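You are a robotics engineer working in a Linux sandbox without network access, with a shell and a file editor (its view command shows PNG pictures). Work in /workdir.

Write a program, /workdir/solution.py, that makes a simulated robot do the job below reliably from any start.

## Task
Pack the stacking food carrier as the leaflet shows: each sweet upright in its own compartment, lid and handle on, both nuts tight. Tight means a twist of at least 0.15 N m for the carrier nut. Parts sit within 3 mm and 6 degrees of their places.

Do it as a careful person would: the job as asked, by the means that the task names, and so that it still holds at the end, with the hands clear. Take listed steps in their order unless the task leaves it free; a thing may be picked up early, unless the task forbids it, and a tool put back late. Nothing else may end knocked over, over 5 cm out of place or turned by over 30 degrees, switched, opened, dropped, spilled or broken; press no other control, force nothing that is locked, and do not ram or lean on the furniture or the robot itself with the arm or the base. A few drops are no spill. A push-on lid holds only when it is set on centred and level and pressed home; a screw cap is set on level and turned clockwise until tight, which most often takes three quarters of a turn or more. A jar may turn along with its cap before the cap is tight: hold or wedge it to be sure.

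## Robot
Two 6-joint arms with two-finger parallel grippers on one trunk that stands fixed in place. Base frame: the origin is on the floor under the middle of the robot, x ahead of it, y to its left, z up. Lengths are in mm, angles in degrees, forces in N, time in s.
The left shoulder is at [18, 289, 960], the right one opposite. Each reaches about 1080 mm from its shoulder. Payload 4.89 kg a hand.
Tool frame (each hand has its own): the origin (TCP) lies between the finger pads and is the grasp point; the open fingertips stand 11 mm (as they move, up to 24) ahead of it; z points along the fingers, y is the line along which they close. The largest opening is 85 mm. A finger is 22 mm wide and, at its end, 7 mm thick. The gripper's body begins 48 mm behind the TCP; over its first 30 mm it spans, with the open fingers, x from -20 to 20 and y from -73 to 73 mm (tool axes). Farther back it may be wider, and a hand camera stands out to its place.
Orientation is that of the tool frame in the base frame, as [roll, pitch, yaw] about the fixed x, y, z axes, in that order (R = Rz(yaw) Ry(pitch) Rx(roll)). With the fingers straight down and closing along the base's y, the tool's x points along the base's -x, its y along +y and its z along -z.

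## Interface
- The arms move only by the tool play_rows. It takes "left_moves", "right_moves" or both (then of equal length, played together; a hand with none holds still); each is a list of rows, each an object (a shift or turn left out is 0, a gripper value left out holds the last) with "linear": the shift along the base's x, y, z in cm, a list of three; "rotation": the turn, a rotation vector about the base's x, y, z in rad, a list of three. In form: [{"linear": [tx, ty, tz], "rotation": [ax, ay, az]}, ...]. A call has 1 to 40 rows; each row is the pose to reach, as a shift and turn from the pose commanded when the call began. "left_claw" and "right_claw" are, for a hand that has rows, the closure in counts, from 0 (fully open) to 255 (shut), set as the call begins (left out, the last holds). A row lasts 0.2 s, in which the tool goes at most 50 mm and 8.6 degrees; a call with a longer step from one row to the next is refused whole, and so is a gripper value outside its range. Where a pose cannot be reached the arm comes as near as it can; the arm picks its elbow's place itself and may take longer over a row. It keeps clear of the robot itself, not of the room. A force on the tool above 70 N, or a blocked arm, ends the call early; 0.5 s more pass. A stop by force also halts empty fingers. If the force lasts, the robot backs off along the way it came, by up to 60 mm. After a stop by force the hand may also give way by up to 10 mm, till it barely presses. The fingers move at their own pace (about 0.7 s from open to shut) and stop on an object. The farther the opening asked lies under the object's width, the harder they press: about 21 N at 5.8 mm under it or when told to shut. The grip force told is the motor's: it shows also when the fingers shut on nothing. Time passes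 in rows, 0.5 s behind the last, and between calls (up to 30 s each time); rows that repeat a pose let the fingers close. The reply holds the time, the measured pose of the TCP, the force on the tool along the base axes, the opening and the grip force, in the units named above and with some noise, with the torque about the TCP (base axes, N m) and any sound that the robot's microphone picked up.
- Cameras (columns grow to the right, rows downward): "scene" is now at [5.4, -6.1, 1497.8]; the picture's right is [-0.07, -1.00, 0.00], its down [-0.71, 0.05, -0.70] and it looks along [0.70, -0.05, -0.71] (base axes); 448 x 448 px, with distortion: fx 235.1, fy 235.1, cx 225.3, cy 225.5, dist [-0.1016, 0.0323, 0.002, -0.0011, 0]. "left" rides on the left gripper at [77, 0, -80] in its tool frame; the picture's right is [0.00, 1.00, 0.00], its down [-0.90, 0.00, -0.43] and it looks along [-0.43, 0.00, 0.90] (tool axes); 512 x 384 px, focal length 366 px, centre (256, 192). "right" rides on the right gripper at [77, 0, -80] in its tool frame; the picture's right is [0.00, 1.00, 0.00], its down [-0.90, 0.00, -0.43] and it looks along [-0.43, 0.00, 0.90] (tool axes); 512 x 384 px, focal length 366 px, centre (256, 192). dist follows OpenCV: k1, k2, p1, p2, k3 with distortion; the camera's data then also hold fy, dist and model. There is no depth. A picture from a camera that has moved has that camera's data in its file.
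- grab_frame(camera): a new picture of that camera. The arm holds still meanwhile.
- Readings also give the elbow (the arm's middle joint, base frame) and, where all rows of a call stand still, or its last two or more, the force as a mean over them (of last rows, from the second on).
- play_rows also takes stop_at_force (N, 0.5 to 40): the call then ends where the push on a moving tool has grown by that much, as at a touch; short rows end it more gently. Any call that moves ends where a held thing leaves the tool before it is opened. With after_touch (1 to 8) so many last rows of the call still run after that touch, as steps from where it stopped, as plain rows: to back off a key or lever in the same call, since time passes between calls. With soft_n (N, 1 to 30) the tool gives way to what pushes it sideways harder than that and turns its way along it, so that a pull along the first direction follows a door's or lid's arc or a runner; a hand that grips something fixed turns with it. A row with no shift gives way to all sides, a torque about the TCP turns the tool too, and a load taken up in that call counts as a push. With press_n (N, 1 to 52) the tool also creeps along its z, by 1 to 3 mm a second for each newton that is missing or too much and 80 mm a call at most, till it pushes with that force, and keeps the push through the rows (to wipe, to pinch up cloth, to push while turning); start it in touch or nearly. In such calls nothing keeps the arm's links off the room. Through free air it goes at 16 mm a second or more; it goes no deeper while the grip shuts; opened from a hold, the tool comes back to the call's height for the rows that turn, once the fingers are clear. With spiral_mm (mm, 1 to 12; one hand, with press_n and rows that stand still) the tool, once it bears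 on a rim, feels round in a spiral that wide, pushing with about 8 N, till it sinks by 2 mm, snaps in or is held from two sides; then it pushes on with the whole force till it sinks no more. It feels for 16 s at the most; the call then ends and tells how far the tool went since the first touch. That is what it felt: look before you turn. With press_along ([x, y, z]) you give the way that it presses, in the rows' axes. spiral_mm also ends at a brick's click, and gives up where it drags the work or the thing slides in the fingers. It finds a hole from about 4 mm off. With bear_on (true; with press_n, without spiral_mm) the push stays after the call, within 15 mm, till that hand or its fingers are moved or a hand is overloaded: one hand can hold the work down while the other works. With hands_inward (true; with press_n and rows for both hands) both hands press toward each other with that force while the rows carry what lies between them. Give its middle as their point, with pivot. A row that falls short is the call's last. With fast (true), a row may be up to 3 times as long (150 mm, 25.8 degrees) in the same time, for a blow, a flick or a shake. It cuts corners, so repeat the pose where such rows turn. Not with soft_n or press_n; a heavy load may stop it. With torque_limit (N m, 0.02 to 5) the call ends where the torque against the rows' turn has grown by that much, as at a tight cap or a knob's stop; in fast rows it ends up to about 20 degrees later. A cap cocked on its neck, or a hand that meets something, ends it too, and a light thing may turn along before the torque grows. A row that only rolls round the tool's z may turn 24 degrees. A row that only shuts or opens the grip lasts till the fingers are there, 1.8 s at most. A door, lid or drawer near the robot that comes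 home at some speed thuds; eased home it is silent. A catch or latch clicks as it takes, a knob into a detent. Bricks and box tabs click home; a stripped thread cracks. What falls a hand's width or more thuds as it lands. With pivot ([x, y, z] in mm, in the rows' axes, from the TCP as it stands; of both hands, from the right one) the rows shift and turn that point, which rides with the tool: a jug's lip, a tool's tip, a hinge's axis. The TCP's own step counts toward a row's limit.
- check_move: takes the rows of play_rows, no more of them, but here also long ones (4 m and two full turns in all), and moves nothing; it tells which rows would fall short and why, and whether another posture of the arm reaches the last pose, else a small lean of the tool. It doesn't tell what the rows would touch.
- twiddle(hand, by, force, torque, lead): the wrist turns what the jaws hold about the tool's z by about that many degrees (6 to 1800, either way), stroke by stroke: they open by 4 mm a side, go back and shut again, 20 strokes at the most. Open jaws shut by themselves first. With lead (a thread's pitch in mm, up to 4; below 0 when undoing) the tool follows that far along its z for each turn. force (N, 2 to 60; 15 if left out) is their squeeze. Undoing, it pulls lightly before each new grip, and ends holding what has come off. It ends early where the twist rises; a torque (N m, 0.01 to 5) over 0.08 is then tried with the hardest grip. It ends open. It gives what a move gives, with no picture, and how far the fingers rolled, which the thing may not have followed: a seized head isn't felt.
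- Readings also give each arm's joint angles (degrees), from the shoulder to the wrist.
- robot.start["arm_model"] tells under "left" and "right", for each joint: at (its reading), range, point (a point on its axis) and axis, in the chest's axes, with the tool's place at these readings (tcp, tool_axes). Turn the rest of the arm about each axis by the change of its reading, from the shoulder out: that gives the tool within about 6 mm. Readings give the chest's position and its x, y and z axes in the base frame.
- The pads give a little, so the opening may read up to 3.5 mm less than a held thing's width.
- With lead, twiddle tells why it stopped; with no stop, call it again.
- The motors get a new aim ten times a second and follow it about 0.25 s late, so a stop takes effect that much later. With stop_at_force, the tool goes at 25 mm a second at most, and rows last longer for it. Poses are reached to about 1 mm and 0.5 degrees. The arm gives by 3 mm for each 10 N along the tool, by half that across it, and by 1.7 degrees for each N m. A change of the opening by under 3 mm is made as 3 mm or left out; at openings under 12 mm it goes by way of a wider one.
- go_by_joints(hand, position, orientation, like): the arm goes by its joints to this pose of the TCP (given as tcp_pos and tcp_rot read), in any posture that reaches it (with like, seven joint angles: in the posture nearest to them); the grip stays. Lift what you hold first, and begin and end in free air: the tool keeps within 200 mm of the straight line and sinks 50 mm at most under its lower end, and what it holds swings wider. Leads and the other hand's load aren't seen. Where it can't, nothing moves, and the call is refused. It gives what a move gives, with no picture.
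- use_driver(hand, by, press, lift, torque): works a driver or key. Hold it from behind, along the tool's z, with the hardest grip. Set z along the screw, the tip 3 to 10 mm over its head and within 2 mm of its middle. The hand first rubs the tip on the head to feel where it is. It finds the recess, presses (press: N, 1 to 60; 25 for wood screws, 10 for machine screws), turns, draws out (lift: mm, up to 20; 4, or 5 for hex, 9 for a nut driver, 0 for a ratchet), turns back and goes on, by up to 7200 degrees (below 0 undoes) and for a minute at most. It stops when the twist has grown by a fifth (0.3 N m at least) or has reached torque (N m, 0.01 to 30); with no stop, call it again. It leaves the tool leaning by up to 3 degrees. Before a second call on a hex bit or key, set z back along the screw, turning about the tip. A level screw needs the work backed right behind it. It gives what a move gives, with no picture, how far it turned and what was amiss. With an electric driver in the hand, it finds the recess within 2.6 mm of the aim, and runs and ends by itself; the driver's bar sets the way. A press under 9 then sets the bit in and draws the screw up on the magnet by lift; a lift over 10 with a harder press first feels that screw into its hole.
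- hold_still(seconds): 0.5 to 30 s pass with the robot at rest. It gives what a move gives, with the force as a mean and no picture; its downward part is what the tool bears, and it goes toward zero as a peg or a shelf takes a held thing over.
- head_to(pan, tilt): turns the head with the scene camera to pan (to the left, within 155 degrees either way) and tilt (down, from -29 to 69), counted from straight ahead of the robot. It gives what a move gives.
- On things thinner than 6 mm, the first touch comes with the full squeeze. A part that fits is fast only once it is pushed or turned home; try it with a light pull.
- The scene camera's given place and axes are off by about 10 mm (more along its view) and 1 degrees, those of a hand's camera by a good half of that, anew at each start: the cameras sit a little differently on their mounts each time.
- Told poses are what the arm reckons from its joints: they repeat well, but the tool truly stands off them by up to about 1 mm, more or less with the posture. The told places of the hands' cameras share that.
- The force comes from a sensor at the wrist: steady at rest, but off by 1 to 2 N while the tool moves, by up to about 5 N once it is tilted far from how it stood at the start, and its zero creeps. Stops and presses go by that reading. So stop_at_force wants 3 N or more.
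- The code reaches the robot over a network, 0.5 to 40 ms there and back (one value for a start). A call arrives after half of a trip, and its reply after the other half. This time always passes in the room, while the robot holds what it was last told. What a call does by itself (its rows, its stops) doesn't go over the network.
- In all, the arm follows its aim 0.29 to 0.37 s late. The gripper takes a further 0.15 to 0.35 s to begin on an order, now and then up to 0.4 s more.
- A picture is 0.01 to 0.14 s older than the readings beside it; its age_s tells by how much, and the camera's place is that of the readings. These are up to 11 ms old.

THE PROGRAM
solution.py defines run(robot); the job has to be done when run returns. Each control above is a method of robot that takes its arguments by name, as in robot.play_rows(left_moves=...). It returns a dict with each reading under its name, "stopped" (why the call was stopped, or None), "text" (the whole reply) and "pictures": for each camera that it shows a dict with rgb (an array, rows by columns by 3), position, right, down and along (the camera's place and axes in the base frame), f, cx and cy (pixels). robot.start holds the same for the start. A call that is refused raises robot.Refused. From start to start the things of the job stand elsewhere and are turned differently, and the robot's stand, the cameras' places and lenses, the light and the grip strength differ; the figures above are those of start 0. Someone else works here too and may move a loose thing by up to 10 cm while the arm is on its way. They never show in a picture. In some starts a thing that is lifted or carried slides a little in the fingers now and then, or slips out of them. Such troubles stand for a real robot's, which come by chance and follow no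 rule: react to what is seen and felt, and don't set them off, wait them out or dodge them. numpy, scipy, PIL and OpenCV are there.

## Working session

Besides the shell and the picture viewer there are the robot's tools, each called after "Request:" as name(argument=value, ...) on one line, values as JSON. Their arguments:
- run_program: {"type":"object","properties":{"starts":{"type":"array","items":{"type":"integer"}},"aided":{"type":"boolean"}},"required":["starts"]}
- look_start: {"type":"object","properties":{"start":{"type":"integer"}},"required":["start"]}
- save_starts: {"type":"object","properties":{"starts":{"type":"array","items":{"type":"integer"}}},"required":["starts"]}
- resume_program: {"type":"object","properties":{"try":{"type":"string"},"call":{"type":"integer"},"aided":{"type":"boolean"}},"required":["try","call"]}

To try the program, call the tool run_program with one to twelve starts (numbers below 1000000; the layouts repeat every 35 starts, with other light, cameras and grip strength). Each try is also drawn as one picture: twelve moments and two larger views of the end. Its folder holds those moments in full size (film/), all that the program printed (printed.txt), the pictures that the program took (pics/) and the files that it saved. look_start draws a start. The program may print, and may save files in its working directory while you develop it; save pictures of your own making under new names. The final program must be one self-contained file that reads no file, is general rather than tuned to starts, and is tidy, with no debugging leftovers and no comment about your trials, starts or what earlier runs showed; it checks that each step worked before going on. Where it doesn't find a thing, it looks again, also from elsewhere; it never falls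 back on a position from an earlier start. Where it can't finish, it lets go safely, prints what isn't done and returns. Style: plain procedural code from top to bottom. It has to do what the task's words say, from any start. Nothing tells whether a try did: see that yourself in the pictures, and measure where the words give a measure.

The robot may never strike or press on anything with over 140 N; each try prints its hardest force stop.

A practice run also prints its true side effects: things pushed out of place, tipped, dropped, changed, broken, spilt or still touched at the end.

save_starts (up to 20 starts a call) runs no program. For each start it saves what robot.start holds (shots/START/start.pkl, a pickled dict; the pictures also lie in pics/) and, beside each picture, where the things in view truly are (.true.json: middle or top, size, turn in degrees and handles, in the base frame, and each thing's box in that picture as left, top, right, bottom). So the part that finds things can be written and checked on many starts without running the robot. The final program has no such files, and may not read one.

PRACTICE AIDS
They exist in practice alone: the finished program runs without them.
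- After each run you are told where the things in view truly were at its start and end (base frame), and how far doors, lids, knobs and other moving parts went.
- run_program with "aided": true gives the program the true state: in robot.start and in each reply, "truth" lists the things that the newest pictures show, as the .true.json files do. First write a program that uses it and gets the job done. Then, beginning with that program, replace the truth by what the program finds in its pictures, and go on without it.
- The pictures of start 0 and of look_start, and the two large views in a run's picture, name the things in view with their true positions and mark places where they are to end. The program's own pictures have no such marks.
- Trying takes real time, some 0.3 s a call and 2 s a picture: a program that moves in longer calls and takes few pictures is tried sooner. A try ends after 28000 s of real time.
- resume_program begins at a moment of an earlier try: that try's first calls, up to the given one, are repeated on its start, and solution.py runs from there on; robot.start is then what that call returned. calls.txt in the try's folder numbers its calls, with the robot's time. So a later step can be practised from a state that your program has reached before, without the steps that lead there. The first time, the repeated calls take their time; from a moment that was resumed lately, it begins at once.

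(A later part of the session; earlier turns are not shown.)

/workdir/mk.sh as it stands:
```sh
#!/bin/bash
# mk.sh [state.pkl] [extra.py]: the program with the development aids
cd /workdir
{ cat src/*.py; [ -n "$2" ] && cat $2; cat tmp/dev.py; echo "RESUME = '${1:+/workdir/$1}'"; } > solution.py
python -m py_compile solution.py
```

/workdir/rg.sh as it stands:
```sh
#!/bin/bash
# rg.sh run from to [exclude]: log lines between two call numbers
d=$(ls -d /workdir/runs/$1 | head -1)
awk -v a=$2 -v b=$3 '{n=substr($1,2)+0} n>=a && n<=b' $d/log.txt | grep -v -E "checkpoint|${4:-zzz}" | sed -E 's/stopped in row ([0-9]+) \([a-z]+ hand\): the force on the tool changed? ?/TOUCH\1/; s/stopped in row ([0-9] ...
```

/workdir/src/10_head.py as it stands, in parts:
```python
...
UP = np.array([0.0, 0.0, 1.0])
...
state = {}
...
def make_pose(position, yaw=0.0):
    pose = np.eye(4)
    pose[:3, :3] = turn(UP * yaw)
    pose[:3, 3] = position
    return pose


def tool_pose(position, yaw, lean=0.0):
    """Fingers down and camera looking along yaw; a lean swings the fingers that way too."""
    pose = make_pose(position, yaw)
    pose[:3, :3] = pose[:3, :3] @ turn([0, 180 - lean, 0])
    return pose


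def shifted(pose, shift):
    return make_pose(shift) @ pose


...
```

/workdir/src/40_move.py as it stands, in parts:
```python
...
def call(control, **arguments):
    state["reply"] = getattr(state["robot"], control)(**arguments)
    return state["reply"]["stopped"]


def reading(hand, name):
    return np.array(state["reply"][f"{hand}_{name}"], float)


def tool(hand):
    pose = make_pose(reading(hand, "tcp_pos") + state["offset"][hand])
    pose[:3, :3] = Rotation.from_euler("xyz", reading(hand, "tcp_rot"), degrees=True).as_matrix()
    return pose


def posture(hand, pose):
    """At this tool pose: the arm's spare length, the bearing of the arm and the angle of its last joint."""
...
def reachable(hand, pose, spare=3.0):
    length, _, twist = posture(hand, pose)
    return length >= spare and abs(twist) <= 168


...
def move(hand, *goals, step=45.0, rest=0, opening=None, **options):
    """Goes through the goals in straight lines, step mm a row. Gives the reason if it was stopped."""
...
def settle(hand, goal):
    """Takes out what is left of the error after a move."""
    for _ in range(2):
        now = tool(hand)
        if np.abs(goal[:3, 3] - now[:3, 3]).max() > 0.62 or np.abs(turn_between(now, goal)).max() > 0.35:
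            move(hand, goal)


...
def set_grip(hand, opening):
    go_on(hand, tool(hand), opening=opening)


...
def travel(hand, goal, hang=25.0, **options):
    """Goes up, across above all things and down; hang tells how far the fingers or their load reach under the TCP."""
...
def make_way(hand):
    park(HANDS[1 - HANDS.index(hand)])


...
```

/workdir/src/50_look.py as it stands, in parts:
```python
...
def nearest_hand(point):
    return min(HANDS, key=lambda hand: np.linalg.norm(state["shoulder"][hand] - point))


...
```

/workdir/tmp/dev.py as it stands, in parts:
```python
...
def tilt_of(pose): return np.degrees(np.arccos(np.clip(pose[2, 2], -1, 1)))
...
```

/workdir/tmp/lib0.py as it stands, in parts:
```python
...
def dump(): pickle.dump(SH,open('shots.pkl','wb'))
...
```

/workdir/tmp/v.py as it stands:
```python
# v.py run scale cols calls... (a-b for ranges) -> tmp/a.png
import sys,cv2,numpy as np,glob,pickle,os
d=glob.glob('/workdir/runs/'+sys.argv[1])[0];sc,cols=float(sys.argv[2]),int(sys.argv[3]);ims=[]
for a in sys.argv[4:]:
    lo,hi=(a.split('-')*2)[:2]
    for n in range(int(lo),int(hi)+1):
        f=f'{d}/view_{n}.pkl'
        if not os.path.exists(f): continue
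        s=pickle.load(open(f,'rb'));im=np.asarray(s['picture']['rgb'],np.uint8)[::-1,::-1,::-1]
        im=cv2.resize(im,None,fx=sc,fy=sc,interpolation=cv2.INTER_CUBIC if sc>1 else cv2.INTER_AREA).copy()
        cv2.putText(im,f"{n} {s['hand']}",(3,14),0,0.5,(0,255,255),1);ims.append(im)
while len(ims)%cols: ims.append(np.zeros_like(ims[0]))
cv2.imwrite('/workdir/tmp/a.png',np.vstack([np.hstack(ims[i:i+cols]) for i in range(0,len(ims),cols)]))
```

```bash
cd /workdir && ls tmp runs | tr '\n' ' '; for f in tmp/x[1245].py; do echo "## $f"; cat $f; done; sed -n 360,392p runs/031_start44/calls.txt
```

```text
runs: 002_start1 004_start0 005_start0 006_start0 007_start0 008_start0 009_start0 010_start1 010_start19 010_start7 011_start0 012_start0 013_start0 014_start0 015_start0 016_start0 017_start0 018_start0 019_start0 020_start0 021_start0 022_start1 022_start2 022_start3 022_start4 022_start5 022_start7 023_start10 023_start11 023_start12 023_start13 023_start14 023_start15 023_start16 023_start6 023_start8 023_start9 024_start17 024_start18 024_start20 024_start21 024_start22 024_start23 024_start24 024_start25 024_start26 024_start27 024_start28 024_start29 025_start23 026_start30 026_start31 026_start32 026_start33 026_start34 026_start36 026_start37 026_start39 026_start40 026_start41 026_start54 026_start57 027_start30 028_start43 028_start44 028_start45 028_start47 028_start48 028_start50 028_start51 028_start56 028_start61 028_start66 028_start70 028_start73 029_start45 030_start45 031_start44  tmp: a.png b.png c.png collect.py corr0.pkl dev.py e.py e1.py e2.py e3.py e4.py e5.py ed.py final.py h1.py h10.py h2.py h3.py h4.py h5.py h6.py h7.py h8.py h9.py lib0.py m0.png m1.png m1.py m2.png m2.py m3.py meas.py mont.py off.py sheet.py state_241.pkl state_398.pkl t1.py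 t2.py t3.py t4.py t5.py tr.py v.py x3.py x4.py x5.py x6.py x7.py x8.py x_cake.py x_leaf.py x_nut.py x_nut2.py x_probe.py ## tmp/x4.py
TRIES = 1
def work():
    state.pop("resumed")
    hand = "right"
    thing, hand, pick, place = choose("cake", seat_of(next_step()))
    global set_grip
    sg = set_grip
    def trace_(tag, n=3):
        out = [(float(reading(hand, "gripper_width")), float(reading(hand, "gripper_force")))]
        for _ in range(n):
            call("hold_still", seconds=0.5)
            out.append((float(reading(hand, "gripper_width")), float(reading(hand, "gripper_force"))))
        print(tag, " ".join("%.1f/%.1f" % o for o in out))
    def probe(hand, opening):
        for k in range(8):
            s = move(hand, tool(hand), opening=53.5); trace_("direct %d" % bool(s)); move(hand, tool(hand), opening=74)
        for k in range(8):
            move(hand, tool(hand), opening=62); a = reading(hand, "gripper_width")
            s = move(hand, tool(hand), opening=58); b = reading(hand, "gripper_width")
            s2 = move(hand, tool(hand), opening=54); trace_("steps %.1f %.1f %d %d" % (a, b, bool(s), bool(s2)), 2); move(hand, tool(hand), opening=74)
        look(hand)
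        for o in (54, 50, 46, 42, 38, 30):
            move(hand, tool(hand), opening=o); trace_("hard %d" % o, 1)
        move(hand, tool(hand), opening=74)
        look(hand)
    set_grip = probe
    try: take(hand, thing, pick)
    finally: set_grip = sg
## tmp/x5.py
TRIES = 1
def work():
    state.pop("resumed")
    rng = np.random.default_rng(1)
    for rnd in range(2):
        for thing in [t for t in state["loose"] if kind_of(t["name"]) in SMALL or t["name"] in ("handle", "lid")]:
            hand, kind = nearest_hand(thing["pose"][:3, 3]), kind_of(thing["name"])
            cost, pick, spin = plan(hand, thing, kind, thing["pose"])
            if kind == "jelly":
                g = GRIPS["jelly"]; GRIPS["jelly"] = g[3:6]; cost, pick, spin = plan(hand, thing, kind, thing["pose"]); GRIPS["jelly"] = g
            if cost > 20: continue
            try: take(hand, thing, kind, pick)
            except RuntimeError as e:
                free_hands(); continue
            h = rng.uniform(30, 110)
            move(hand, shifted(tool(hand), UP * h))
            move(hand, shifted(tool(hand), UP * (190 - h)), step=30, opening=OPENINGS[kind][2], rest=6)
            snd = "heard" in state["reply"]["text"]
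            out = state["robot"].grab_frame(camera=hand)
            t = min([t for t in out["truth"] if thing["name"].split()[0] in t["name"]], key=lambda t: np.hypot(*(t["centre"][:2] - thing["pose"][:2, 3])), default=None)
            print(_D["calls"], thing["name"], int(h), snd, t and ((t["centre"] - thing["pose"][:3, 3]).round(), t.get("tilt", 0)))
        if rnd == 0: survey()
360 850.8 s grab_frame
361 856.1 s play_rows
362 856.1 s grab_frame
363 861.3 s play_rows
364 865.4 s play_rows
365 865.4 s grab_frame
366 867.4 s play_rows
367 869.4 s play_rows
368 871.8 s play_rows
369 872.6 s play_rows
370 874.6 s hold_still
371 882.5 s play_rows
372 884.8 s play_rows
373 890.3 s play_rows
374 891.6 s play_rows
375 893.2 s play_rows
376 896.2 s play_rows
377 896.2 s grab_frame
378 902.1 s play_rows
379 902.1 s grab_frame
380 905.8 s play_rows
381 905.8 s grab_frame
382 907.8 s play_rows
383 908.6 s play_rows
384 910.7 s play_rows
385 912.1 s play_rows
386 915.4 s play_rows
387 915.4 s grab_frame
388 917.2 s play_rows
389 918.0 s play_rows
390 918.9 s play_rows
391 922.4 s play_rows
392 924.4 s play_rows
```

```bash
cd /workdir && cat runs/025_start23/printed.txt; cat tmp/x_cake.py; grep -l -i "cake" runs/00*/printed.txt runs/01*/printed.txt; ./rg.sh 024_start29 270 330 | cut -c1-200 | grep -iE "cake|grip|STOP|TROUBLE|down|seat " 
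```

```text
direct 0 48.4/9.8 52.7/3.0 54.4/2.1 54.4/1.9
direct 0 54.4/2.1 54.4/2.5 54.4/2.9 54.4/1.7
direct 0 54.4/2.9 54.4/2.1 54.4/2.3 54.4/2.0
direct 0 54.4/2.0 54.4/1.9 54.4/2.0 54.4/2.4
direct 0 54.4/2.4 54.4/2.6 54.4/2.6 54.4/2.1
direct 0 54.4/2.2 54.4/2.0 54.4/2.4 54.4/1.9
direct 0 54.4/2.0 54.4/2.0 54.4/1.9 54.4/2.5
direct 0 54.4/2.1 54.4/2.2 54.4/2.7 54.4/2.1
steps 61.9 53.6 0 0 54.7/2.1 54.7/1.4 54.7/1.8
steps 61.6 58.3 0 1 54.7/1.4 54.0/0.0 54.4/1.8
steps 61.2 58.0 0 0 54.0/1.7 54.0/2.7 54.0/1.9
steps 61.9 58.3 0 0 53.6/2.5 53.6/2.4 53.6/2.5
steps 61.6 58.0 0 0 54.0/1.7 54.0/2.2 54.0/1.9
steps 61.9 58.3 0 0 53.6/2.5 53.6/2.3 53.6/2.7
steps 61.6 58.0 0 0 54.0/2.8 54.0/2.1 54.0/2.0
steps 61.9 58.3 0 0 53.6/2.7 53.6/2.5 53.6/2.2
hard 54 54.4/2.5 54.7/2.4
hard 50 51.7/2.9 51.7/3.3
hard 46 48.4/7.6 48.4/7.6
hard 42 45.2/9.0 45.2/8.4
hard 38 41.2/10.0 41.2/10.1
hard 30 36.0/16.7 36.0/13.0
Trouble: the fingers missed the cake.
Not done: cake, lid, handle, nut, nut, tightening the nuts.
sim 807 real 1038 calls 408
def run(robot):
    state.update(robot=robot, reply=robot.start); restore(); h = "right"
    def where(c):
        t = min([t for t in robot.grab_frame(camera=h)["truth"] if "cake" in t["name"]], key=lambda t: np.linalg.norm(t["centre"] - tool(h)[:3, 3]))
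        return "%s %s t%s" % (apply(np.linalg.inv(tool(h)), t["centre"]).round(1), t["size"], t["tilt"])
    for c, ws in zip([t for t in state["loose"] if t["name"] == "cake"], ((58, 57, 56, 58), (57, 55, 58, 54, 58))):
        p = min((c["pose"] @ tool_pose([0, 0, 26], y) for y in (90, -90)), key=lambda p: abs(posture(h, p)[2]))
        travel(h, shifted(p, UP * 30), opening=70); move(h, p, step=8, rest=1)
        for w in ws:
            s = move(h, p, opening=w, rest=4); a = (float(reading(h, "gripper_width")), float(reading(h, "gripper_force")))
            if w != 58:
                move(h, shifted(p, UP * 25), step=10); w0 = where(c); call("hold_still", seconds=8)
                print(w, bool(s), a, w0, "->", where(c), reading(h, "gripper_force")); move(h, p, step=5)
            else: print(w, bool(s), a)
            set_grip(h, 66)
        move(h, shifted(p, UP * 50)); look(h)
runs/004_start0/printed.txt
runs/010_start1/printed.txt
runs/010_start19/printed.txt
runs/010_start7/printed.txt
[272 626] plan cake right 4.49 (883 -212 751 y0.3 t10) (785.7 15.9 847.2 y117.6 t10)
[279 645] take right cake (888.5 -212 724 y90.3) (888.6 -210.9 724 y89.9) 0.97
[283 650] STOP stopped in row 1 (right hand): the held thing left the tool;
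[284 653] grip 53.5 2.6 (883.2 -211.3 752 y-0.3 t10.1)
[288 664] down None [0. 0.39 5.57] [-0.3 -0.7 -0.5]
[289 666] seat None [0.2 0.59 -0.13] [-0.3 0.1 -0.1]
[295 675] seated cake ('(0 -0.4 0.9 y-0.1)', np.float64(0.89))
[295 675] plan cake right 3.79 (870.1 -313.1 751 y-33.2 t10) (797.9 -8.5 847.2 y-62.4 t10)
[297 679] take right cake (874.7 -316.1 724 y56.8) (875.8 -315.3 724 y57.2) 0.95
[300 683] STOP stopped in row 1 (right hand): the held thing left the tool;
[301 685] STOP stopped in row 1 (right hand): the held thing left the tool;
[301 686] grip 58.4 11.8 (871.2 -312.2 750.3 y-33 t9.7)
[301 686] TROUBLE the fingers missed the cake
[324 737] seated cake ('(-0 -0.4 -0.2 y-0.3)', np.float64(0.88))
[324 737] plan cake right 3.79 (870.1 -311.9 751 y-34.1 t10) (798.4 -8.5 847.2 y-62.4 t10)
[329 752] seated cake ('(-0 -0.4 -0 y-0.4)', np.float64(0.91))
```

```bash
cd /workdir && python - <<'E'
import pickle,glob
for d in ('031_start44','025_start23'):
  for f in sorted(glob.glob(f'runs/{d}/view_*.pkl'))[:9]:
    s=pickle.load(open(f,'rb'))
    print(f[-7:-4],[{k:v for k,v in t.items() if k not in('name','foot_top_z')} for t in s['truth'] or [] if 'cake' in t['name']])
E
python tmp/v.py 031_start44 1 3 365 381 387; cp tmp/a.png tmp/b.png; ls runs/025_start23
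```

```text
360 [{'centre': [697.0, 73.0, 833.0], 'size': [60.0, 32.0, 25.0], 'yaw': -121.0, 'tilt': 0}, {'centre': [796.0, -229.0, 737.0], 'size': [60.0, 32.0, 25.0], 'yaw': -95.0, 'tilt': 0}]
362 [{'centre': [697.0, 73.0, 833.0], 'size': [60.0, 32.0, 25.0], 'yaw': -121.0, 'tilt': 0}, {'centre': [796.0, -229.0, 737.0], 'size': [60.0, 32.0, 25.0], 'yaw': -95.0, 'tilt': 0}]
365 [{'centre': [697.0, 73.0, 833.0], 'size': [60.0, 32.0, 25.0], 'yaw': -121.0, 'tilt': 0}, {'centre': [796.0, -229.0, 737.0], 'size': [60.0, 32.0, 25.0], 'yaw': -95.0, 'tilt': 0}]
377 [{'centre': [697.0, 73.0, 833.0], 'size': [60.0, 32.0, 25.0], 'yaw': -121.0, 'tilt': 0}, {'centre': [712.0, -183.0, 737.0], 'size': [60.0, 32.0, 25.0], 'yaw': -94.0, 'tilt': 0}]
379 [{'centre': [697.0, 73.0, 833.0], 'size': [60.0, 32.0, 25.0], 'yaw': -121.0, 'tilt': 0}, {'centre': [712.0, -183.0, 737.0], 'size': [60.0, 32.0, 25.0], 'yaw': -94.0, 'tilt': 0}]
381 [{'centre': [697.0, 73.0, 833.0], 'size': [60.0, 32.0, 25.0], 'yaw': -121.0, 'tilt': 0}, {'centre': [712.0, -183.0, 737.0], 'size': [60.0, 32.0, 25.0], 'yaw': -94.0, 'tilt': 0}]
387 [{'centre': [697.0, 73.0, 833.0], 'size': [60.0, 32.0, 25.0], 'yaw': -121.0, 'tilt': 0}, {'centre': [756.0, 38.0, 909.0], 'size': [60.0, 32.0, 25.0], 'yaw': -121.0, 'tilt': 0}]
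396 [{'centre': [697.0, 73.0, 833.0], 'size': [60.0, 32.0, 25.0], 'yaw': -121.0, 'tilt': 0}, {'centre': [731.0, 53.0, 833.0], 'size': [60.0, 32.0, 25.0], 'yaw': -121.0, 'tilt': 0}]
398 [{'centre': [697.0, 73.0, 833.0], 'size': [60.0, 32.0, 25.0], 'yaw': -121.0, 'tilt': 0}, {'centre': [731.0, 53.0, 833.0], 'size': [60.0, 32.0, 25.0], 'yaw': -121.0, 'tilt': 0}]
298 [{'centre': [682.0, -62.0, 833.0], 'size': [60.0, 32.0, 25.0], 'yaw': -39.0, 'tilt': 0}, {'centre': [879.0, -506.0, 733.0], 'size': [60.0, 32.0, 25.0], 'yaw': -166.0, 'tilt': 0}]
389 [{'centre': [682.0, -62.0, 833.0], 'size': [60.0, 32.0, 25.0], 'yaw': -39.0, 'tilt': 0}, {'centre': [879.0, -508.0, 733.0], 'size': [60.0, 32.0, 25.0], 'yaw': -165.0, 'tilt': 0}]
403 [{'centre': [682.0, -62.0, 833.0], 'size': [60.0, 32.0, 25.0], 'yaw': -39.0, 'tilt': 0}, {'centre': [879.0, -508.0, 733.0], 'size': [60.0, 32.0, 25.0], 'yaw': -165.0, 'tilt': 0}]
calls.txt
film
film.png
log.txt
pics
printed.txt
solution.py
state_407.pkl
view_298.pkl
view_389.pkl
view_403.pkl
```

View /workdir/tmp/b.png

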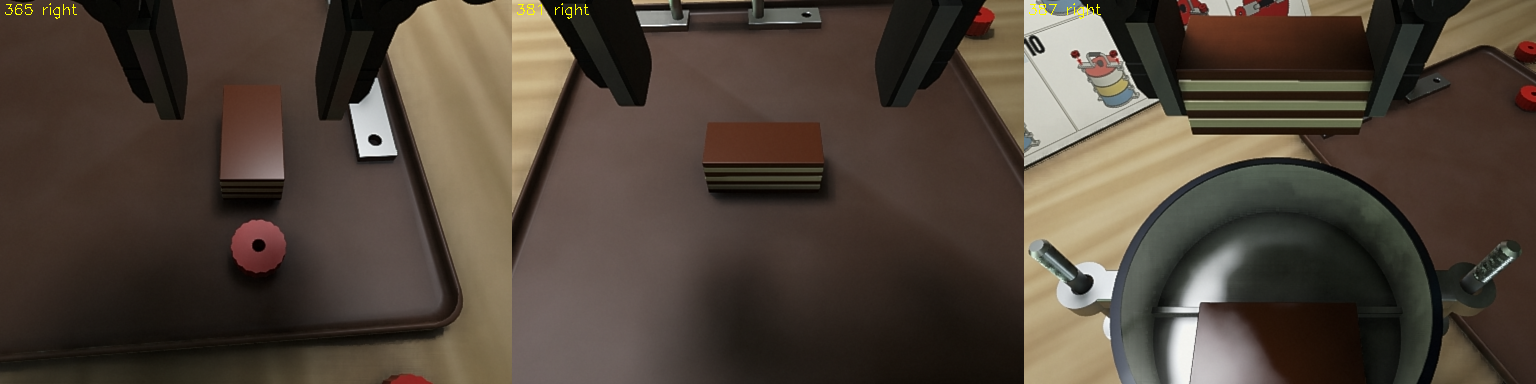

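```bash
cd /workdir && cat > tmp/x9.py <<'E'
TRIES = 1
METHODS = {"A": [55], "B": [57], "C": [61.5, 58.3, 55.2], "D": [58.5, 55.4], "E": [60, 56.5], "F": [62, 55]}
def work():
    rng = np.random.default_rng(int(abs(state["reply"]["left_tcp_pos"][0]) * 10))
    T = state["robot"].start["truth"]
    cakes = [t for t in T if "cake" in t["name"]]
    rec = []
    for ci, c in enumerate(cakes):
        hand = nearest_hand(np.array(c["centre"]))
        make_way(hand)
        cp = make_pose([*c["centre"][:2], c["foot_top_z"][0]], c["yaw"])
        others = np.array([t["centre"] for t in T if t is not c and "tray" not in t["name"]])
        p = min((cp @ tool_pose([0, -lean / 4 * np.sign(y), 27], y, lean) for y in (90, -90) for lean in (0, 10)), key=lambda p: abs(posture(hand, p)[2]) + tilt_of(-p) + 999 * (not reachable(hand, shifted(p, UP * 30))))
        travel(hand, shifted(p, UP * 30), opening=72, rest=1); settle(hand, shifted(p, UP * 30))
        if move(hand, p, step=4, stop_at_force=5): print("met"); move(hand, shifted(p, UP * 60)); continue
        for k in range(24):
            m = list(METHODS)[(k + ci) % 6]
            off = rng.uniform(-1.5, 1.5); yw = rng.uniform(-0.7, 0.7)
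            move(hand, p @ make_pose([0, off, 0], yw), opening=72, rest=1)
            tr = []
            for o in METHODS[m]:
                t0 = state["reply"]["time"]; s = move(hand, tool(hand), opening=o)
                tr.append((o, round(state["reply"]["time"] - t0, 2), bool(s), float(reading(hand, "gripper_width")), float(reading(hand, "gripper_force"))))
            for _ in range(2):
                call("hold_still", seconds=0.5); tr.append((o, 0.5, False, float(reading(hand, "gripper_width")), float(reading(hand, "gripper_force"))))
            rec.append((ci, m, off, yw, tr))
            set_grip(hand, 72)
        move(hand, shifted(p, UP * 60))
    pickle.dump(rec, open("rec.pkl", "wb"))
    print(list(state["robot"].r.check_move(left_moves=[{"linear": [0, 0, 0]}]).keys()))
E
./mk.sh "" tmp/x9.py
```

```text
(no output)
```

Request:
run_program(starts=[0,1,2,3,4,5], aided=true)

```text
start 0: the program ran to its end; ended at 356 s after 289 calls; force stops 0; side effects: none; picture: runs/032_start0/film.png
truly, at the start (base frame, mm): carrier frame middle [865.0, -50.0, 803.0], turned -179.0 degrees; blue carrier tin middle [747.0, 167.0, 746.0], turned -48.0 degrees; yellow carrier tin middle [754.0, 299.0, 746.0], turned -48.0 degrees; white carrier tin middle [890.0, 159.0, 746.0], turned -48.0 degrees; carrier lid middle [898.0, 291.0, 738.0], turned -93.0 degrees; carrier handle middle [916.0, -311.0, 751.0], turned -90.0 degrees; green jelly mould middle [693.0, -247.0, 738.0], turned -90.0 degrees; green jelly mould middle [693.0, -313.0, 738.0], turned -90.0 degrees; green jelly mould middle [693.0, -379.0, 738.0], turned -90.0 degrees; green jelly mould middle [693.0, -445.0, 738.0], turned -90.0 degrees; pink jelly mould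 middle [761.0, -247.0, 738.0], turned -90.0 degrees; pink jelly mould middle [774.0, -309.0, 738.0], turned 83.0 degrees; pink jelly mould middle [761.0, -379.0, 738.0], turned -90.0 degrees; pink jelly mould middle [861.0, -507.0, 734.0], turned 95.0 degrees; layer cake middle [838.0, -261.0, 737.0], turned -90.0 degrees; layer cake middle [833.0, -374.0, 737.0], turned 37.0 degrees
truly, at the end (base frame, mm): carrier frame middle [865.0, -50.0, 803.0], turned -179.0 degrees; blue carrier tin middle [747.0, 167.0, 746.0], turned -48.0 degrees; yellow carrier tin middle [754.0, 299.0, 746.0], turned -48.0 degrees; white carrier tin middle [890.0, 159.0, 746.0], turned -48.0 degrees; carrier lid middle [898.0, 291.0, 738.0], turned -93.0 degrees; carrier handle middle [916.0, -311.0, 751.0], turned -90.0 degrees; green jelly mould middle [693.0, -247.0, 738.0], turned -90.0 degrees; green jelly mould middle [693.0, -313.0, 738.0], turned -90.0 degrees; green jelly mould middle [693.0, -379.0, 738.0], turned -90.0 degrees; green jelly mould middle [693.0, -445.0, 738.0], turned -90.0 degrees; pink jelly mould middle [761.0, -247.0, 738.0], turned -90.0 degrees; pink jelly mould middle [774.0, -309.0, 738.0], turned 83.0 degrees; pink jelly mould middle [761.0, -379.0, 738.0], turned -90.0 degrees; pink jelly mould middle [861.0, -507.0, 734.0], turned 95.0 degrees; layer cake middle [840.0, -262.0, 737.0], turned -90.0 degrees; layer cake middle [831.0, -372.0, 737.0], turned 37.0 degrees
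['stopped', 'text', 'every row is in reach', 'truth', 'pictures']
The carrier is packed and both nuts are tight.
sim 356 real 507 calls 288

start 1: the program ran to its end; ended at 352 s after 289 calls; force stops 0; side effects: none; picture: runs/032_start1/film.png
truly, at the start (base frame, mm): carrier frame middle [942.0, -29.0, 803.0], turned 41.0 degrees; blue carrier tin middle [779.0, 216.0, 746.0], turned -54.0 degrees; yellow carrier tin middle [800.0, 346.0, 746.0], turned -54.0 degrees; white carrier tin middle [921.0, 193.0, 746.0], turned -54.0 degrees; carrier lid middle [942.0, 324.0, 738.0], turned -99.0 degrees; carrier handle middle [966.0, -261.0, 751.0], turned -90.0 degrees; green jelly mould middle [743.0, -197.0, 738.0], turned -90.0 degrees; green jelly mould middle [743.0, -263.0, 738.0], turned -90.0 degrees; green jelly mould middle [933.0, -462.0, 734.0], turned 141.0 degrees; green jelly mould middle [743.0, -395.0, 738.0], turned -90.0 degrees; pink jelly mould middle [811.0, -197.0, 738.0], turned -90.0 degrees; pink jelly mould middle [811.0, -263.0, 738.0], turned -90.0 degrees; pink jelly mould middle [779.0, -458.0, 734.0], turned 3.0 degrees; pink jelly mould middle [797.0, -331.0, 738.0], turned 136.0 degrees; layer cake middle [888.0, -211.0, 737.0], turned -90.0 degrees; layer cake middle [904.0, -308.0, 737.0], turned 22.0 degrees
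truly, at the end (base frame, mm): carrier frame middle [942.0, -29.0, 803.0], turned 41.0 degrees; blue carrier tin middle [779.0, 216.0, 746.0], turned -54.0 degrees; yellow carrier tin middle [800.0, 346.0, 746.0], turned -54.0 degrees; white carrier tin middle [921.0, 193.0, 746.0], turned -54.0 degrees; carrier lid middle [942.0, 324.0, 738.0], turned -99.0 degrees; carrier handle middle [966.0, -261.0, 751.0], turned -90.0 degrees; green jelly mould middle [743.0, -197.0, 738.0], turned -90.0 degrees; green jelly mould middle [743.0, -263.0, 738.0], turned -90.0 degrees; green jelly mould middle [933.0, -462.0, 734.0], turned 141.0 degrees; green jelly mould middle [743.0, -395.0, 738.0], turned -90.0 degrees; pink jelly mould middle [811.0, -197.0, 738.0], turned -90.0 degrees; pink jelly mould middle [811.0, -263.0, 738.0], turned -90.0 degrees; pink jelly mould middle [779.0, -458.0, 734.0], turned 3.0 degrees; pink jelly mould middle [797.0, -331.0, 738.0], turned 136.0 degrees; layer cake middle [887.0, -211.0, 737.0], turned -90.0 degrees; layer cake middle [904.0, -306.0, 737.0], turned 22.0 degrees
['stopped', 'text', 'every row is in reach', 'truth', 'pictures']
The carrier is packed and both nuts are tight.
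sim 352 real 530 calls 288

start 2: the program ran to its end; ended at 345 s after 291 calls; force stops 0; side effects: none; picture: runs/032_start2/film.png
truly, at the start (base frame, mm): carrier frame middle [729.0, 53.0, 803.0], turned 12.0 degrees; blue carrier tin middle [674.0, 294.0, 746.0], turned -46.0 degrees; yellow carrier tin middle [677.0, 426.0, 746.0], turned -46.0 degrees; white carrier tin middle [818.0, 290.0, 746.0], turned -46.0 degrees; carrier lid middle [821.0, 422.0, 738.0], turned -91.0 degrees; carrier handle middle [880.0, -212.0, 751.0], turned -92.0 degrees; green jelly mould middle [643.0, -147.0, 738.0], turned -90.0 degrees; green jelly mould middle [856.0, -410.0, 734.0], turned -52.0 degrees; green jelly mould middle [643.0, -279.0, 738.0], turned -90.0 degrees; green jelly mould middle [790.0, -332.0, 738.0], turned 100.0 degrees; pink jelly mould middle [711.0, -147.0, 738.0], turned -90.0 degrees; pink jelly mould middle [643.0, -202.0, 738.0], turned 113.0 degrees; pink jelly mould middle [695.0, -267.0, 738.0], turned -163.0 degrees; pink jelly mould middle [632.0, -331.0, 738.0], turned 106.0 degrees; layer cake middle [788.0, -161.0, 737.0], turned -90.0 degrees; layer cake middle [857.0, -334.0, 737.0], turned 23.0 degrees
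truly, at the end (base frame, mm): carrier frame middle [729.0, 53.0, 803.0], turned 12.0 degrees; blue carrier tin middle [674.0, 294.0, 746.0], turned -46.0 degrees; yellow carrier tin middle [677.0, 426.0, 746.0], turned -46.0 degrees; white carrier tin middle [818.0, 290.0, 746.0], turned -46.0 degrees; carrier lid middle [821.0, 422.0, 738.0], turned -91.0 degrees; carrier handle middle [880.0, -212.0, 751.0], turned -92.0 degrees; green jelly mould middle [643.0, -147.0, 738.0], turned -90.0 degrees; green jelly mould middle [856.0, -410.0, 734.0], turned -52.0 degrees; green jelly mould middle [643.0, -279.0, 738.0], turned -90.0 degrees; green jelly mould middle [790.0, -332.0, 738.0], turned 100.0 degrees; pink jelly mould middle [711.0, -147.0, 738.0], turned -90.0 degrees; pink jelly mould middle [643.0, -202.0, 738.0], turned 113.0 degrees; pink jelly mould middle [695.0, -267.0, 738.0], turned -163.0 degrees; pink jelly mould middle [632.0, -331.0, 738.0], turned 106.0 degrees; layer cake middle [789.0, -163.0, 737.0], turned -89.0 degrees; layer cake middle [855.0, -333.0, 737.0], turned 23.0 degrees
['stopped', 'text', 'every row is in reach', 'truth', 'pictures']
The carrier is packed and both nuts are tight.
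sim 345 real 527 calls 290

start 3: the program ran to its end; ended at 357 s after 289 calls; force stops 0; side effects: none; picture: runs/032_start3/film.png
truly, at the start (base frame, mm): carrier frame middle [909.0, 86.0, 803.0], turned -90.0 degrees; blue carrier tin middle [743.0, 312.0, 746.0], turned -46.0 degrees; yellow carrier tin middle [745.0, 444.0, 746.0], turned -46.0 degrees; white carrier tin middle [887.0, 309.0, 746.0], turned -46.0 degrees; carrier lid middle [889.0, 441.0, 738.0], turned -91.0 degrees; carrier handle middle [916.0, -211.0, 751.0], turned -90.0 degrees; green jelly mould middle [693.0, -147.0, 738.0], turned -90.0 degrees; green jelly mould middle [693.0, -213.0, 738.0], turned -90.0 degrees; green jelly mould middle [693.0, -279.0, 738.0], turned -90.0 degrees; green jelly mould middle [687.0, -352.0, 738.0], turned -128.0 degrees; pink jelly mould middle [761.0, -147.0, 738.0], turned -90.0 degrees; pink jelly mould middle [752.0, -224.0, 738.0], turned 115.0 degrees; pink jelly mould middle [804.0, -409.0, 734.0], turned -164.0 degrees; pink jelly mould middle [770.0, -292.0, 738.0], turned 117.0 degrees; layer cake middle [838.0, -161.0, 737.0], turned -90.0 degrees; layer cake middle [844.0, -259.0, 737.0], turned -41.0 degrees
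truly, at the end (base frame, mm): carrier frame middle [909.0, 86.0, 803.0], turned -90.0 degrees; blue carrier tin middle [743.0, 312.0, 746.0], turned -46.0 degrees; yellow carrier tin middle [745.0, 444.0, 746.0], turned -46.0 degrees; white carrier tin middle [887.0, 309.0, 746.0], turned -46.0 degrees; carrier lid middle [889.0, 441.0, 738.0], turned -91.0 degrees; carrier handle middle [916.0, -211.0, 751.0], turned -90.0 degrees; green jelly mould middle [693.0, -147.0, 738.0], turned -90.0 degrees; green jelly mould middle [693.0, -213.0, 738.0], turned -90.0 degrees; green jelly mould middle [693.0, -279.0, 738.0], turned -90.0 degrees; green jelly mould middle [687.0, -352.0, 738.0], turned -128.0 degrees; pink jelly mould middle [761.0, -147.0, 738.0], turned -90.0 degrees; pink jelly mould middle [752.0, -224.0, 738.0], turned 116.0 degrees; pink jelly mould middle [804.0, -409.0, 734.0], turned -164.0 degrees; pink jelly mould middle [770.0, -292.0, 738.0], turned 117.0 degrees; layer cake middle [836.0, -162.0, 737.0], turned -91.0 degrees; layer cake middle [846.0, -258.0, 737.0], turned -41.0 degrees
['stopped', 'text', 'every row is in reach', 'truth', 'pictures']
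The carrier is packed and both nuts are tight.
sim 357 real 538 calls 288

start 4: the program ran to its end; ended at 357 s after 291 calls; force stops 0; side effects: none; picture: runs/032_start4/film.png
truly, at the start (base frame, mm): carrier frame middle [919.0, 114.0, 803.0], turned 58.0 degrees; blue carrier tin middle [802.0, 339.0, 746.0], turned -39.0 degrees; yellow carrier tin middle [788.0, 471.0, 746.0], turned -39.0 degrees; white carrier tin middle [945.0, 354.0, 746.0], turned -39.0 degrees; carrier lid middle [932.0, 485.0, 738.0], turned -84.0 degrees; carrier handle middle [955.0, -141.0, 751.0], turned -86.0 degrees; green jelly mould middle [728.0, -93.0, 738.0], turned -86.0 degrees; green jelly mould middle [915.0, -202.0, 738.0], turned 100.0 degrees; green jelly mould middle [735.0, -176.0, 738.0], turned -132.0 degrees; green jelly mould middle [846.0, -297.0, 738.0], turned 26.0 degrees; pink jelly mould middle [795.0, -89.0, 738.0], turned -86.0 degrees; pink jelly mould middle [819.0, -191.0, 738.0], turned 102.0 degrees; pink jelly mould middle [780.0, -284.0, 738.0], turned 24.0 degrees; pink jelly mould middle [732.0, -361.0, 734.0], turned -65.0 degrees; layer cake middle [873.0, -97.0, 737.0], turned -86.0 degrees; layer cake middle [956.0, -279.0, 737.0], turned 170.0 degrees
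truly, at the end (base frame, mm): carrier frame middle [919.0, 114.0, 803.0], turned 58.0 degrees; blue carrier tin middle [802.0, 339.0, 746.0], turned -39.0 degrees; yellow carrier tin middle [788.0, 471.0, 746.0], turned -39.0 degrees; white carrier tin middle [945.0, 354.0, 746.0], turned -39.0 degrees; carrier lid middle [932.0, 485.0, 738.0], turned -84.0 degrees; carrier handle middle [955.0, -141.0, 751.0], turned -86.0 degrees; green jelly mould middle [728.0, -93.0, 738.0], turned -86.0 degrees; green jelly mould middle [915.0, -202.0, 738.0], turned 100.0 degrees; green jelly mould middle [735.0, -176.0, 738.0], turned -132.0 degrees; green jelly mould middle [846.0, -297.0, 738.0], turned 26.0 degrees; pink jelly mould middle [795.0, -88.0, 738.0], turned -86.0 degrees; pink jelly mould middle [819.0, -191.0, 738.0], turned 102.0 degrees; pink jelly mould middle [780.0, -284.0, 738.0], turned 24.0 degrees; pink jelly mould middle [732.0, -361.0, 734.0], turned -65.0 degrees; layer cake middle [875.0, -96.0, 737.0], turned -86.0 degrees; layer cake middle [956.0, -278.0, 737.0], turned 170.0 degrees
['stopped', 'text', 'every row is in reach', 'truth', 'pictures']
The carrier is packed and both nuts are tight.
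sim 357 real 533 calls 290

start 5: the program ran to its end; ended at 362 s after 289 calls; force stops 0; side effects: none; picture: runs/032_start5/film.png
truly, at the start (base frame, mm): carrier frame middle [805.0, 7.0, 803.0], turned -109.0 degrees; blue carrier tin middle [714.0, 245.0, 746.0], turned -45.0 degrees; yellow carrier tin middle [713.0, 377.0, 746.0], turned -45.0 degrees; white carrier tin middle [858.0, 246.0, 746.0], turned -45.0 degrees; carrier lid middle [857.0, 378.0, 738.0], turned -90.0 degrees; carrier handle middle [916.0, -245.0, 751.0], turned -87.0 degrees; green jelly mould middle [690.0, -191.0, 738.0], turned -87.0 degrees; green jelly mould middle [693.0, -257.0, 738.0], turned -87.0 degrees; green jelly mould middle [696.0, -323.0, 738.0], turned -87.0 degrees; green jelly mould middle [702.0, -461.0, 734.0], turned -1.0 degrees; pink jelly mould middle [758.0, -188.0, 738.0], turned -87.0 degrees; pink jelly mould middle [761.0, -254.0, 738.0], turned -87.0 degrees; pink jelly mould middle [776.0, -334.0, 738.0], turned -101.0 degrees; pink jelly mould middle [785.0, -462.0, 734.0], turned 56.0 degrees; layer cake middle [836.0, -199.0, 737.0], turned -87.0 degrees; layer cake middle [846.0, -280.0, 737.0], turned -28.0 degrees
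truly, at the end (base frame, mm): carrier frame middle [805.0, 7.0, 803.0], turned -109.0 degrees; blue carrier tin middle [714.0, 245.0, 746.0], turned -45.0 degrees; yellow carrier tin middle [713.0, 377.0, 746.0], turned -45.0 degrees; white carrier tin middle [858.0, 246.0, 746.0], turned -45.0 degrees; carrier lid middle [857.0, 378.0, 738.0], turned -90.0 degrees; carrier handle middle [916.0, -245.0, 751.0], turned -87.0 degrees; green jelly mould middle [690.0, -191.0, 738.0], turned -87.0 degrees; green jelly mould middle [693.0, -257.0, 738.0], turned -87.0 degrees; green jelly mould middle [696.0, -323.0, 738.0], turned -87.0 degrees; green jelly mould middle [702.0, -461.0, 734.0], turned -1.0 degrees; pink jelly mould middle [758.0, -188.0, 738.0], turned -87.0 degrees; pink jelly mould middle [761.0, -254.0, 738.0], turned -87.0 degrees; pink jelly mould middle [776.0, -334.0, 738.0], turned -101.0 degrees; pink jelly mould middle [785.0, -462.0, 734.0], turned 56.0 degrees; layer cake middle [836.0, -198.0, 737.0], turned -87.0 degrees; layer cake middle [846.0, -281.0, 737.0], turned -28.0 degrees
['stopped', 'text', 'every row is in reach', 'truth', 'pictures']
The carrier is packed and both nuts are tight.
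sim 362 real 522 calls 288
```

```bash
cd /workdir && cat > tmp/rec.py <<'E'
import pickle,glob,collections,sys,numpy as np
S=collections.defaultdict(list)
for f in sorted(glob.glob(f'runs/{sys.argv[1]}_*/rec.pkl')):
    for k,(ci,m,off,yw,tr) in enumerate(pickle.load(open(f,'rb'))):
        bad=any(t[2] or t[4]>4 for t in tr) or np.ptp([t[3] for t in tr[-3:]])>0.8
        S[m].append((bad,max(t[4] for t in tr),tr[-1][4],tr[-3][1]))
        if bad: print(f[9:16],k,m,'%.1f %.1f'%(off,yw),' '.join('%.1fs%s %.1f/%.1f'%(t[1],'L'*t[2],t[3],t[4]) for t in tr))
for m,v in S.items():
    v=np.array(v);print(m,len(v),'bad',v[:,0].sum(),'peak',v[:,1].max(),'force',np.percentile(v[:,2],[0,50,100]),'dur',np.percentile(v[:,3],[10,50,90]).round(2))
E
python tmp/rec.py 032
```

```text
start0/ 2 C 0.1 0.2 1.0s 61.6/0.0 1.5s 57.1/1.0 1.6sL 55.2/1.7 0.5s 55.2/1.0 0.5s 55.2/1.3
start0/ 3 D 0.3 0.0 2.1sL 58.5/0.1 1.0s 54.0/2.8 0.5s 54.0/2.2 0.5s 54.0/2.4
start0/ 5 F 0.7 -0.4 1.0s 62.4/0.1 2.0sL 56.0/1.4 0.5s 55.7/1.4 0.5s 55.7/1.8
start0/ 15 D 0.3 -0.3 1.3s 58.5/0.9 1.6sL 56.8/2.1 0.5s 54.9/1.6 0.5s 54.9/2.0
start0/ 25 C -0.1 0.2 1.2s 60.8/0.4 1.5s 58.5/1.0 1.7sL 55.7/2.0 0.5s 55.2/1.2 0.5s 55.2/1.1
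start0/ 26 D 1.2 0.4 1.2s 58.8/1.2 1.8sL 56.0/1.3 0.5s 56.0/1.2 0.5s 56.0/1.0
start0/ 30 B 1.3 0.1 2.0sL 58.0/0.8 0.5s 57.7/0.3 0.5s 57.7/0.9
start0/ 32 D 1.3 -0.3 1.8s 58.8/1.0 1.8sL 57.7/0.6 0.5s 54.9/1.8 0.5s 54.9/1.8
start0/ 33 E -1.4 0.7 1.4s 59.6/0.1 1.7sL 56.8/1.3 0.5s 56.8/0.7 0.5s 56.8/0.9
start0/ 34 F 1.0 -0.4 1.3s 61.9/0.3 1.9sL 56.0/1.2 0.5s 50.4/9.5 0.5s 55.7/2.2
start0/ 36 B 0.8 -0.2 2.1sL 58.5/0.1 0.5s 56.8/3.0 0.5s 56.0/1.1
start0/ 38 D 0.1 0.7 1.2s 58.0/0.4 1.7sL 56.3/1.3 0.5s 56.0/0.5 0.5s 56.0/0.7
start0/ 39 E -0.1 0.0 1.5s 59.9/0.1 2.0sL 57.1/1.1 0.5s 57.1/0.9 0.5s 57.1/1.1
start0/ 45 E 1.3 0.0 1.2s 59.6/0.1 2.0sL 57.1/2.9 0.5s 56.3/0.6 0.5s 56.3/1.5
start0/ 47 A 0.3 -0.3 2.2sL 56.0/1.6 0.5s 55.7/1.4 0.5s 55.7/1.6
start1/ 3 D -1.2 0.0 1.4s 56.9/1.6 1.5sL 55.1/2.1 0.5s 55.1/2.0 0.5s 55.1/1.6
start1/ 6 A 1.2 -0.4 2.1sL 62.6/1.8 0.5s 55.1/1.8 0.5s 55.1/1.6
start1/ 27 E 0.4 0.6 1.3s 60.1/0.4 1.4sL 63.7/2.0 0.5s 56.5/1.2 0.5s 56.5/1.0
start1/ 33 E 1.3 -0.5 1.2s 60.5/0.2 1.9sL 56.9/0.6 0.5s 56.9/1.0 0.5s 56.5/0.7
start2/ 2 C -0.0 -0.3 1.2s 60.8/0.1 1.5s 58.3/0.8 1.8sL 55.6/1.8 0.5s 55.3/1.4 0.5s 55.3/1.0
start2/ 8 C -0.4 0.1 1.1s 60.8/0.0 1.4s 58.3/0.3 1.8sL 56.9/6.0 0.5s 54.7/1.2 0.5s 55.3/1.3
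start2/ 13 B 0.9 -0.2 1.9sL 58.3/0.1 0.5s 56.0/1.7 0.5s 56.0/1.3
start2/ 14 C -0.8 0.1 1.2s 60.8/0.1 1.4s 58.3/1.1 1.6sL 56.0/1.5 0.5s 55.6/0.7 0.5s 55.6/1.1
start2/ 16 E 1.5 -0.3 1.2s 59.6/0.5 1.4s 56.0/0.0 0.5s 57.2/1.0 0.5s 57.2/0.8
start2/ 24 B -0.5 0.6 1.9s 58.0/0.3 0.5s 56.9/0.6 0.5s 58.9/6.3
start2/ 31 C -0.1 -0.2 1.2s 60.8/0.1 1.5s 58.0/0.5 1.6sL 55.6/3.2 0.5s 55.3/1.1 0.5s 55.3/1.6
start2/ 33 E -0.5 -0.1 1.2s 60.5/0.0 1.0s 55.6/6.6 0.5s 57.6/5.1 0.5s 56.0/1.8
start2/ 37 C -0.9 0.1 1.2s 61.6/0.0 1.4s 58.0/1.5 1.8sL 55.3/2.3 0.5s 55.3/1.6 0.5s 55.3/1.5
start2/ 41 A 1.3 -0.0 1.9sL 57.2/1.0 0.5s 54.7/1.6 0.5s 54.7/1.9
start3/ 0 A 0.8 -0.3 2.1sL 55.8/1.5 0.5s 55.4/0.9 0.5s 55.4/1.0
start3/ 4 E -1.5 -0.5 1.5s 59.7/0.3 1.7sL 57.7/0.1 0.5s 55.4/1.2 0.5s 55.4/1.6
start3/ 5 F 1.1 0.1 1.3s 62.4/0.0 1.7sL 56.2/1.2 0.5s 56.2/1.3 0.5s 56.2/1.1
start3/ 6 A 0.4 0.3 1.8sL 55.4/1.5 0.5s 55.0/1.0 0.5s 55.0/0.8
start3/ 10 E 0.7 -0.3 1.1s 60.1/0.0 1.7sL 57.7/0.5 0.5s 57.3/1.6 0.5s 56.9/1.3
start3/ 15 D 0.3 0.3 1.7sL 58.1/0.0 1.1s 53.8/2.2 0.5s 54.2/2.7 0.5s 54.2/1.6
start3/ 20 C 1.4 -0.3 1.3s 61.6/0.2 1.7sL 58.1/0.0 1.3sL 58.1/7.3 0.5s 54.2/0.2 0.5s 55.4/1.1
start3/ 22 E -0.6 0.7 1.3s 60.1/0.3 1.8sL 56.6/1.1 0.5s 56.2/1.1 0.5s 56.2/0.9
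start3/ 23 F -1.4 0.2 1.3s 62.0/0.1 1.9sL 56.2/1.3 0.5s 55.8/0.6 0.5s 55.8/0.8
start3/ 26 D 0.8 -0.5 1.8sL 59.7/0.1 1.6sL 62.4/1.8 0.5s 55.8/1.3 0.5s 55.8/1.8
start3/ 32 D 1.5 0.7 1.9sL 58.5/0.2 1.5sL 56.6/1.4 0.5s 64.0/1.1 0.5s 55.8/1.4
start3/ 33 E 0.0 -0.6 1.3s 59.7/0.5 1.6sL 57.3/0.1 0.5s 56.9/0.7 0.5s 56.9/0.6
start3/ 37 C -0.1 0.5 1.2s 61.6/0.1 1.6s 58.9/1.3 2.3sL 55.8/2.5 0.5s 55.4/0.7 0.5s 55.4/0.8
start3/ 41 A -0.0 0.7 1.9sL 55.4/1.8 0.5s 55.0/1.2 0.5s 55.0/1.2
start4/ 0 A -1.0 0.7 2.4sL 55.5/2.0 0.5s 55.2/1.5 0.5s 55.2/2.1
start4/ 1 B -0.6 -0.1 1.9sL 57.2/1.2 0.5s 57.2/1.5 0.5s 57.2/0.7
start4/ 9 D 0.7 -0.2 1.3s 58.8/1.5 2.4sL 56.0/2.6 0.5s 55.5/1.3 0.5s 55.5/0.9
start4/ 15 D -1.5 -0.4 1.3s 58.5/0.8 2.4sL 55.5/1.1 0.5s 55.5/1.4 0.5s 55.5/1.6
start4/ 17 F 0.0 -0.3 1.0s 62.5/0.0 2.2sL 55.5/1.3 0.5s 55.2/1.3 0.5s 55.2/1.1
start4/ 25 C 0.7 -0.4 1.3s 61.5/0.1 1.6sL 59.2/2.1 0.8s 55.5/1.6 0.5s 55.5/1.2 0.5s 55.5/1.0
start4/ 26 D -0.1 0.1 1.7sL 68.0/0.0 1.3s 55.5/1.4 0.5s 55.5/1.1 0.5s 55.5/1.9
start4/ 28 F -0.4 -0.2 1.2s 62.5/0.1 2.0sL 55.5/1.8 0.5s 55.5/1.4 0.5s 55.5/1.4
start4/ 34 F -1.0 -0.7 1.2s 62.0/0.5 2.2sL 55.5/1.9 0.5s 55.2/1.2 0.5s 55.2/1.0
start4/ 35 A -0.1 -0.6 2.1sL 55.2/1.9 0.5s 55.2/1.3 0.5s 55.2/1.7
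start4/ 40 F 0.9 -0.2 1.3s 62.5/0.3 1.0s 54.5/6.8 0.5s 55.2/1.7 0.5s 55.2/0.5
start5/ 0 A -1.3 -0.0 2.1sL 55.2/2.2 0.5s 55.2/1.9 0.5s 55.2/2.0
start5/ 5 F -0.7 0.6 1.1s 61.9/0.0 2.0s 48.3/11.4 0.5s 55.6/0.8 0.5s 55.6/0.9
start5/ 14 C -0.6 0.5 1.3s 60.9/0.6 1.6s 58.4/1.3 1.6sL 56.1/1.7 0.5s 55.6/1.1 0.5s 55.6/1.0
start5/ 28 F -0.2 -0.6 1.3s 61.9/0.1 1.3s 55.6/2.1 0.5s 54.8/2.1 0.5s 55.2/2.3
start5/ 32 D -0.1 0.2 1.5s 57.1/0.5 1.0sL 53.1/18.2 0.5s 55.6/2.3 0.5s 55.2/0.7
start5/ 36 B -0.1 -0.3 2.0sL 57.1/0.0 0.5s 57.5/0.3 0.5s 57.5/0.4
start5/ 39 E 0.5 0.6 1.3s 59.2/0.0 2.0sL 56.7/0.1 0.5s 57.1/1.0 0.5s 56.7/1.2
A 48 bad 9.0 peak 3.5 force [0.8 1.6 2.9] dur [1.2 1.5 2.1]
B 48 bad 6.0 peak 6.3 force [0.4 1.2 6.3] dur [1.2 1.3 1.9]
C 48 bad 11.0 peak 7.3 force [0.8 1.5 2.9] dur [1.   1.3  1.73]
D 48 bad 13.0 peak 18.2 force [0.7 1.6 3. ] dur [1.1 1.3 1.8]
E 48 bad 12.0 peak 6.6 force [0.4 1.2 2. ] dur [1.1 1.5 1.8]
F 48 bad 10.0 peak 11.4 force [0.5  1.55 3.  ] dur [1.1  1.3  1.93]
```

```bash
cd /workdir && sed -e 's/^METHODS = .*/METHODS = {"A": [28], "B": [29.3]}/' -e 's/tool_pose(\[0, -lean \/ 4 \* np.sign(y), 27\], y, lean) for y in (90, -90)/tool_pose([-lean \/ 4 * np.sign(90 - y), 0, 33], y, lean) for y in (0, 180)/' -e 's/opening=72/opening=44/g' -e 's/set_grip(hand, 72)/set_grip(hand, 44)/' -e 's/\[(k + ci) % 6\]/[ci]/' -e '/check_move/d' tmp/x9.py > tmp/x10.py; ./mk.sh "" tmp/x10.py; grep -n "tool_pose" tmp/x10.py | cut -c1-150
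```

```text
13:        p = min((cp @ tool_pose([-lean / 4 * np.sign(90 - y), 0, 33], y, lean) for y in (0, 180) for lean in (0, 10)), key=lambda p: abs(posture(ha
```

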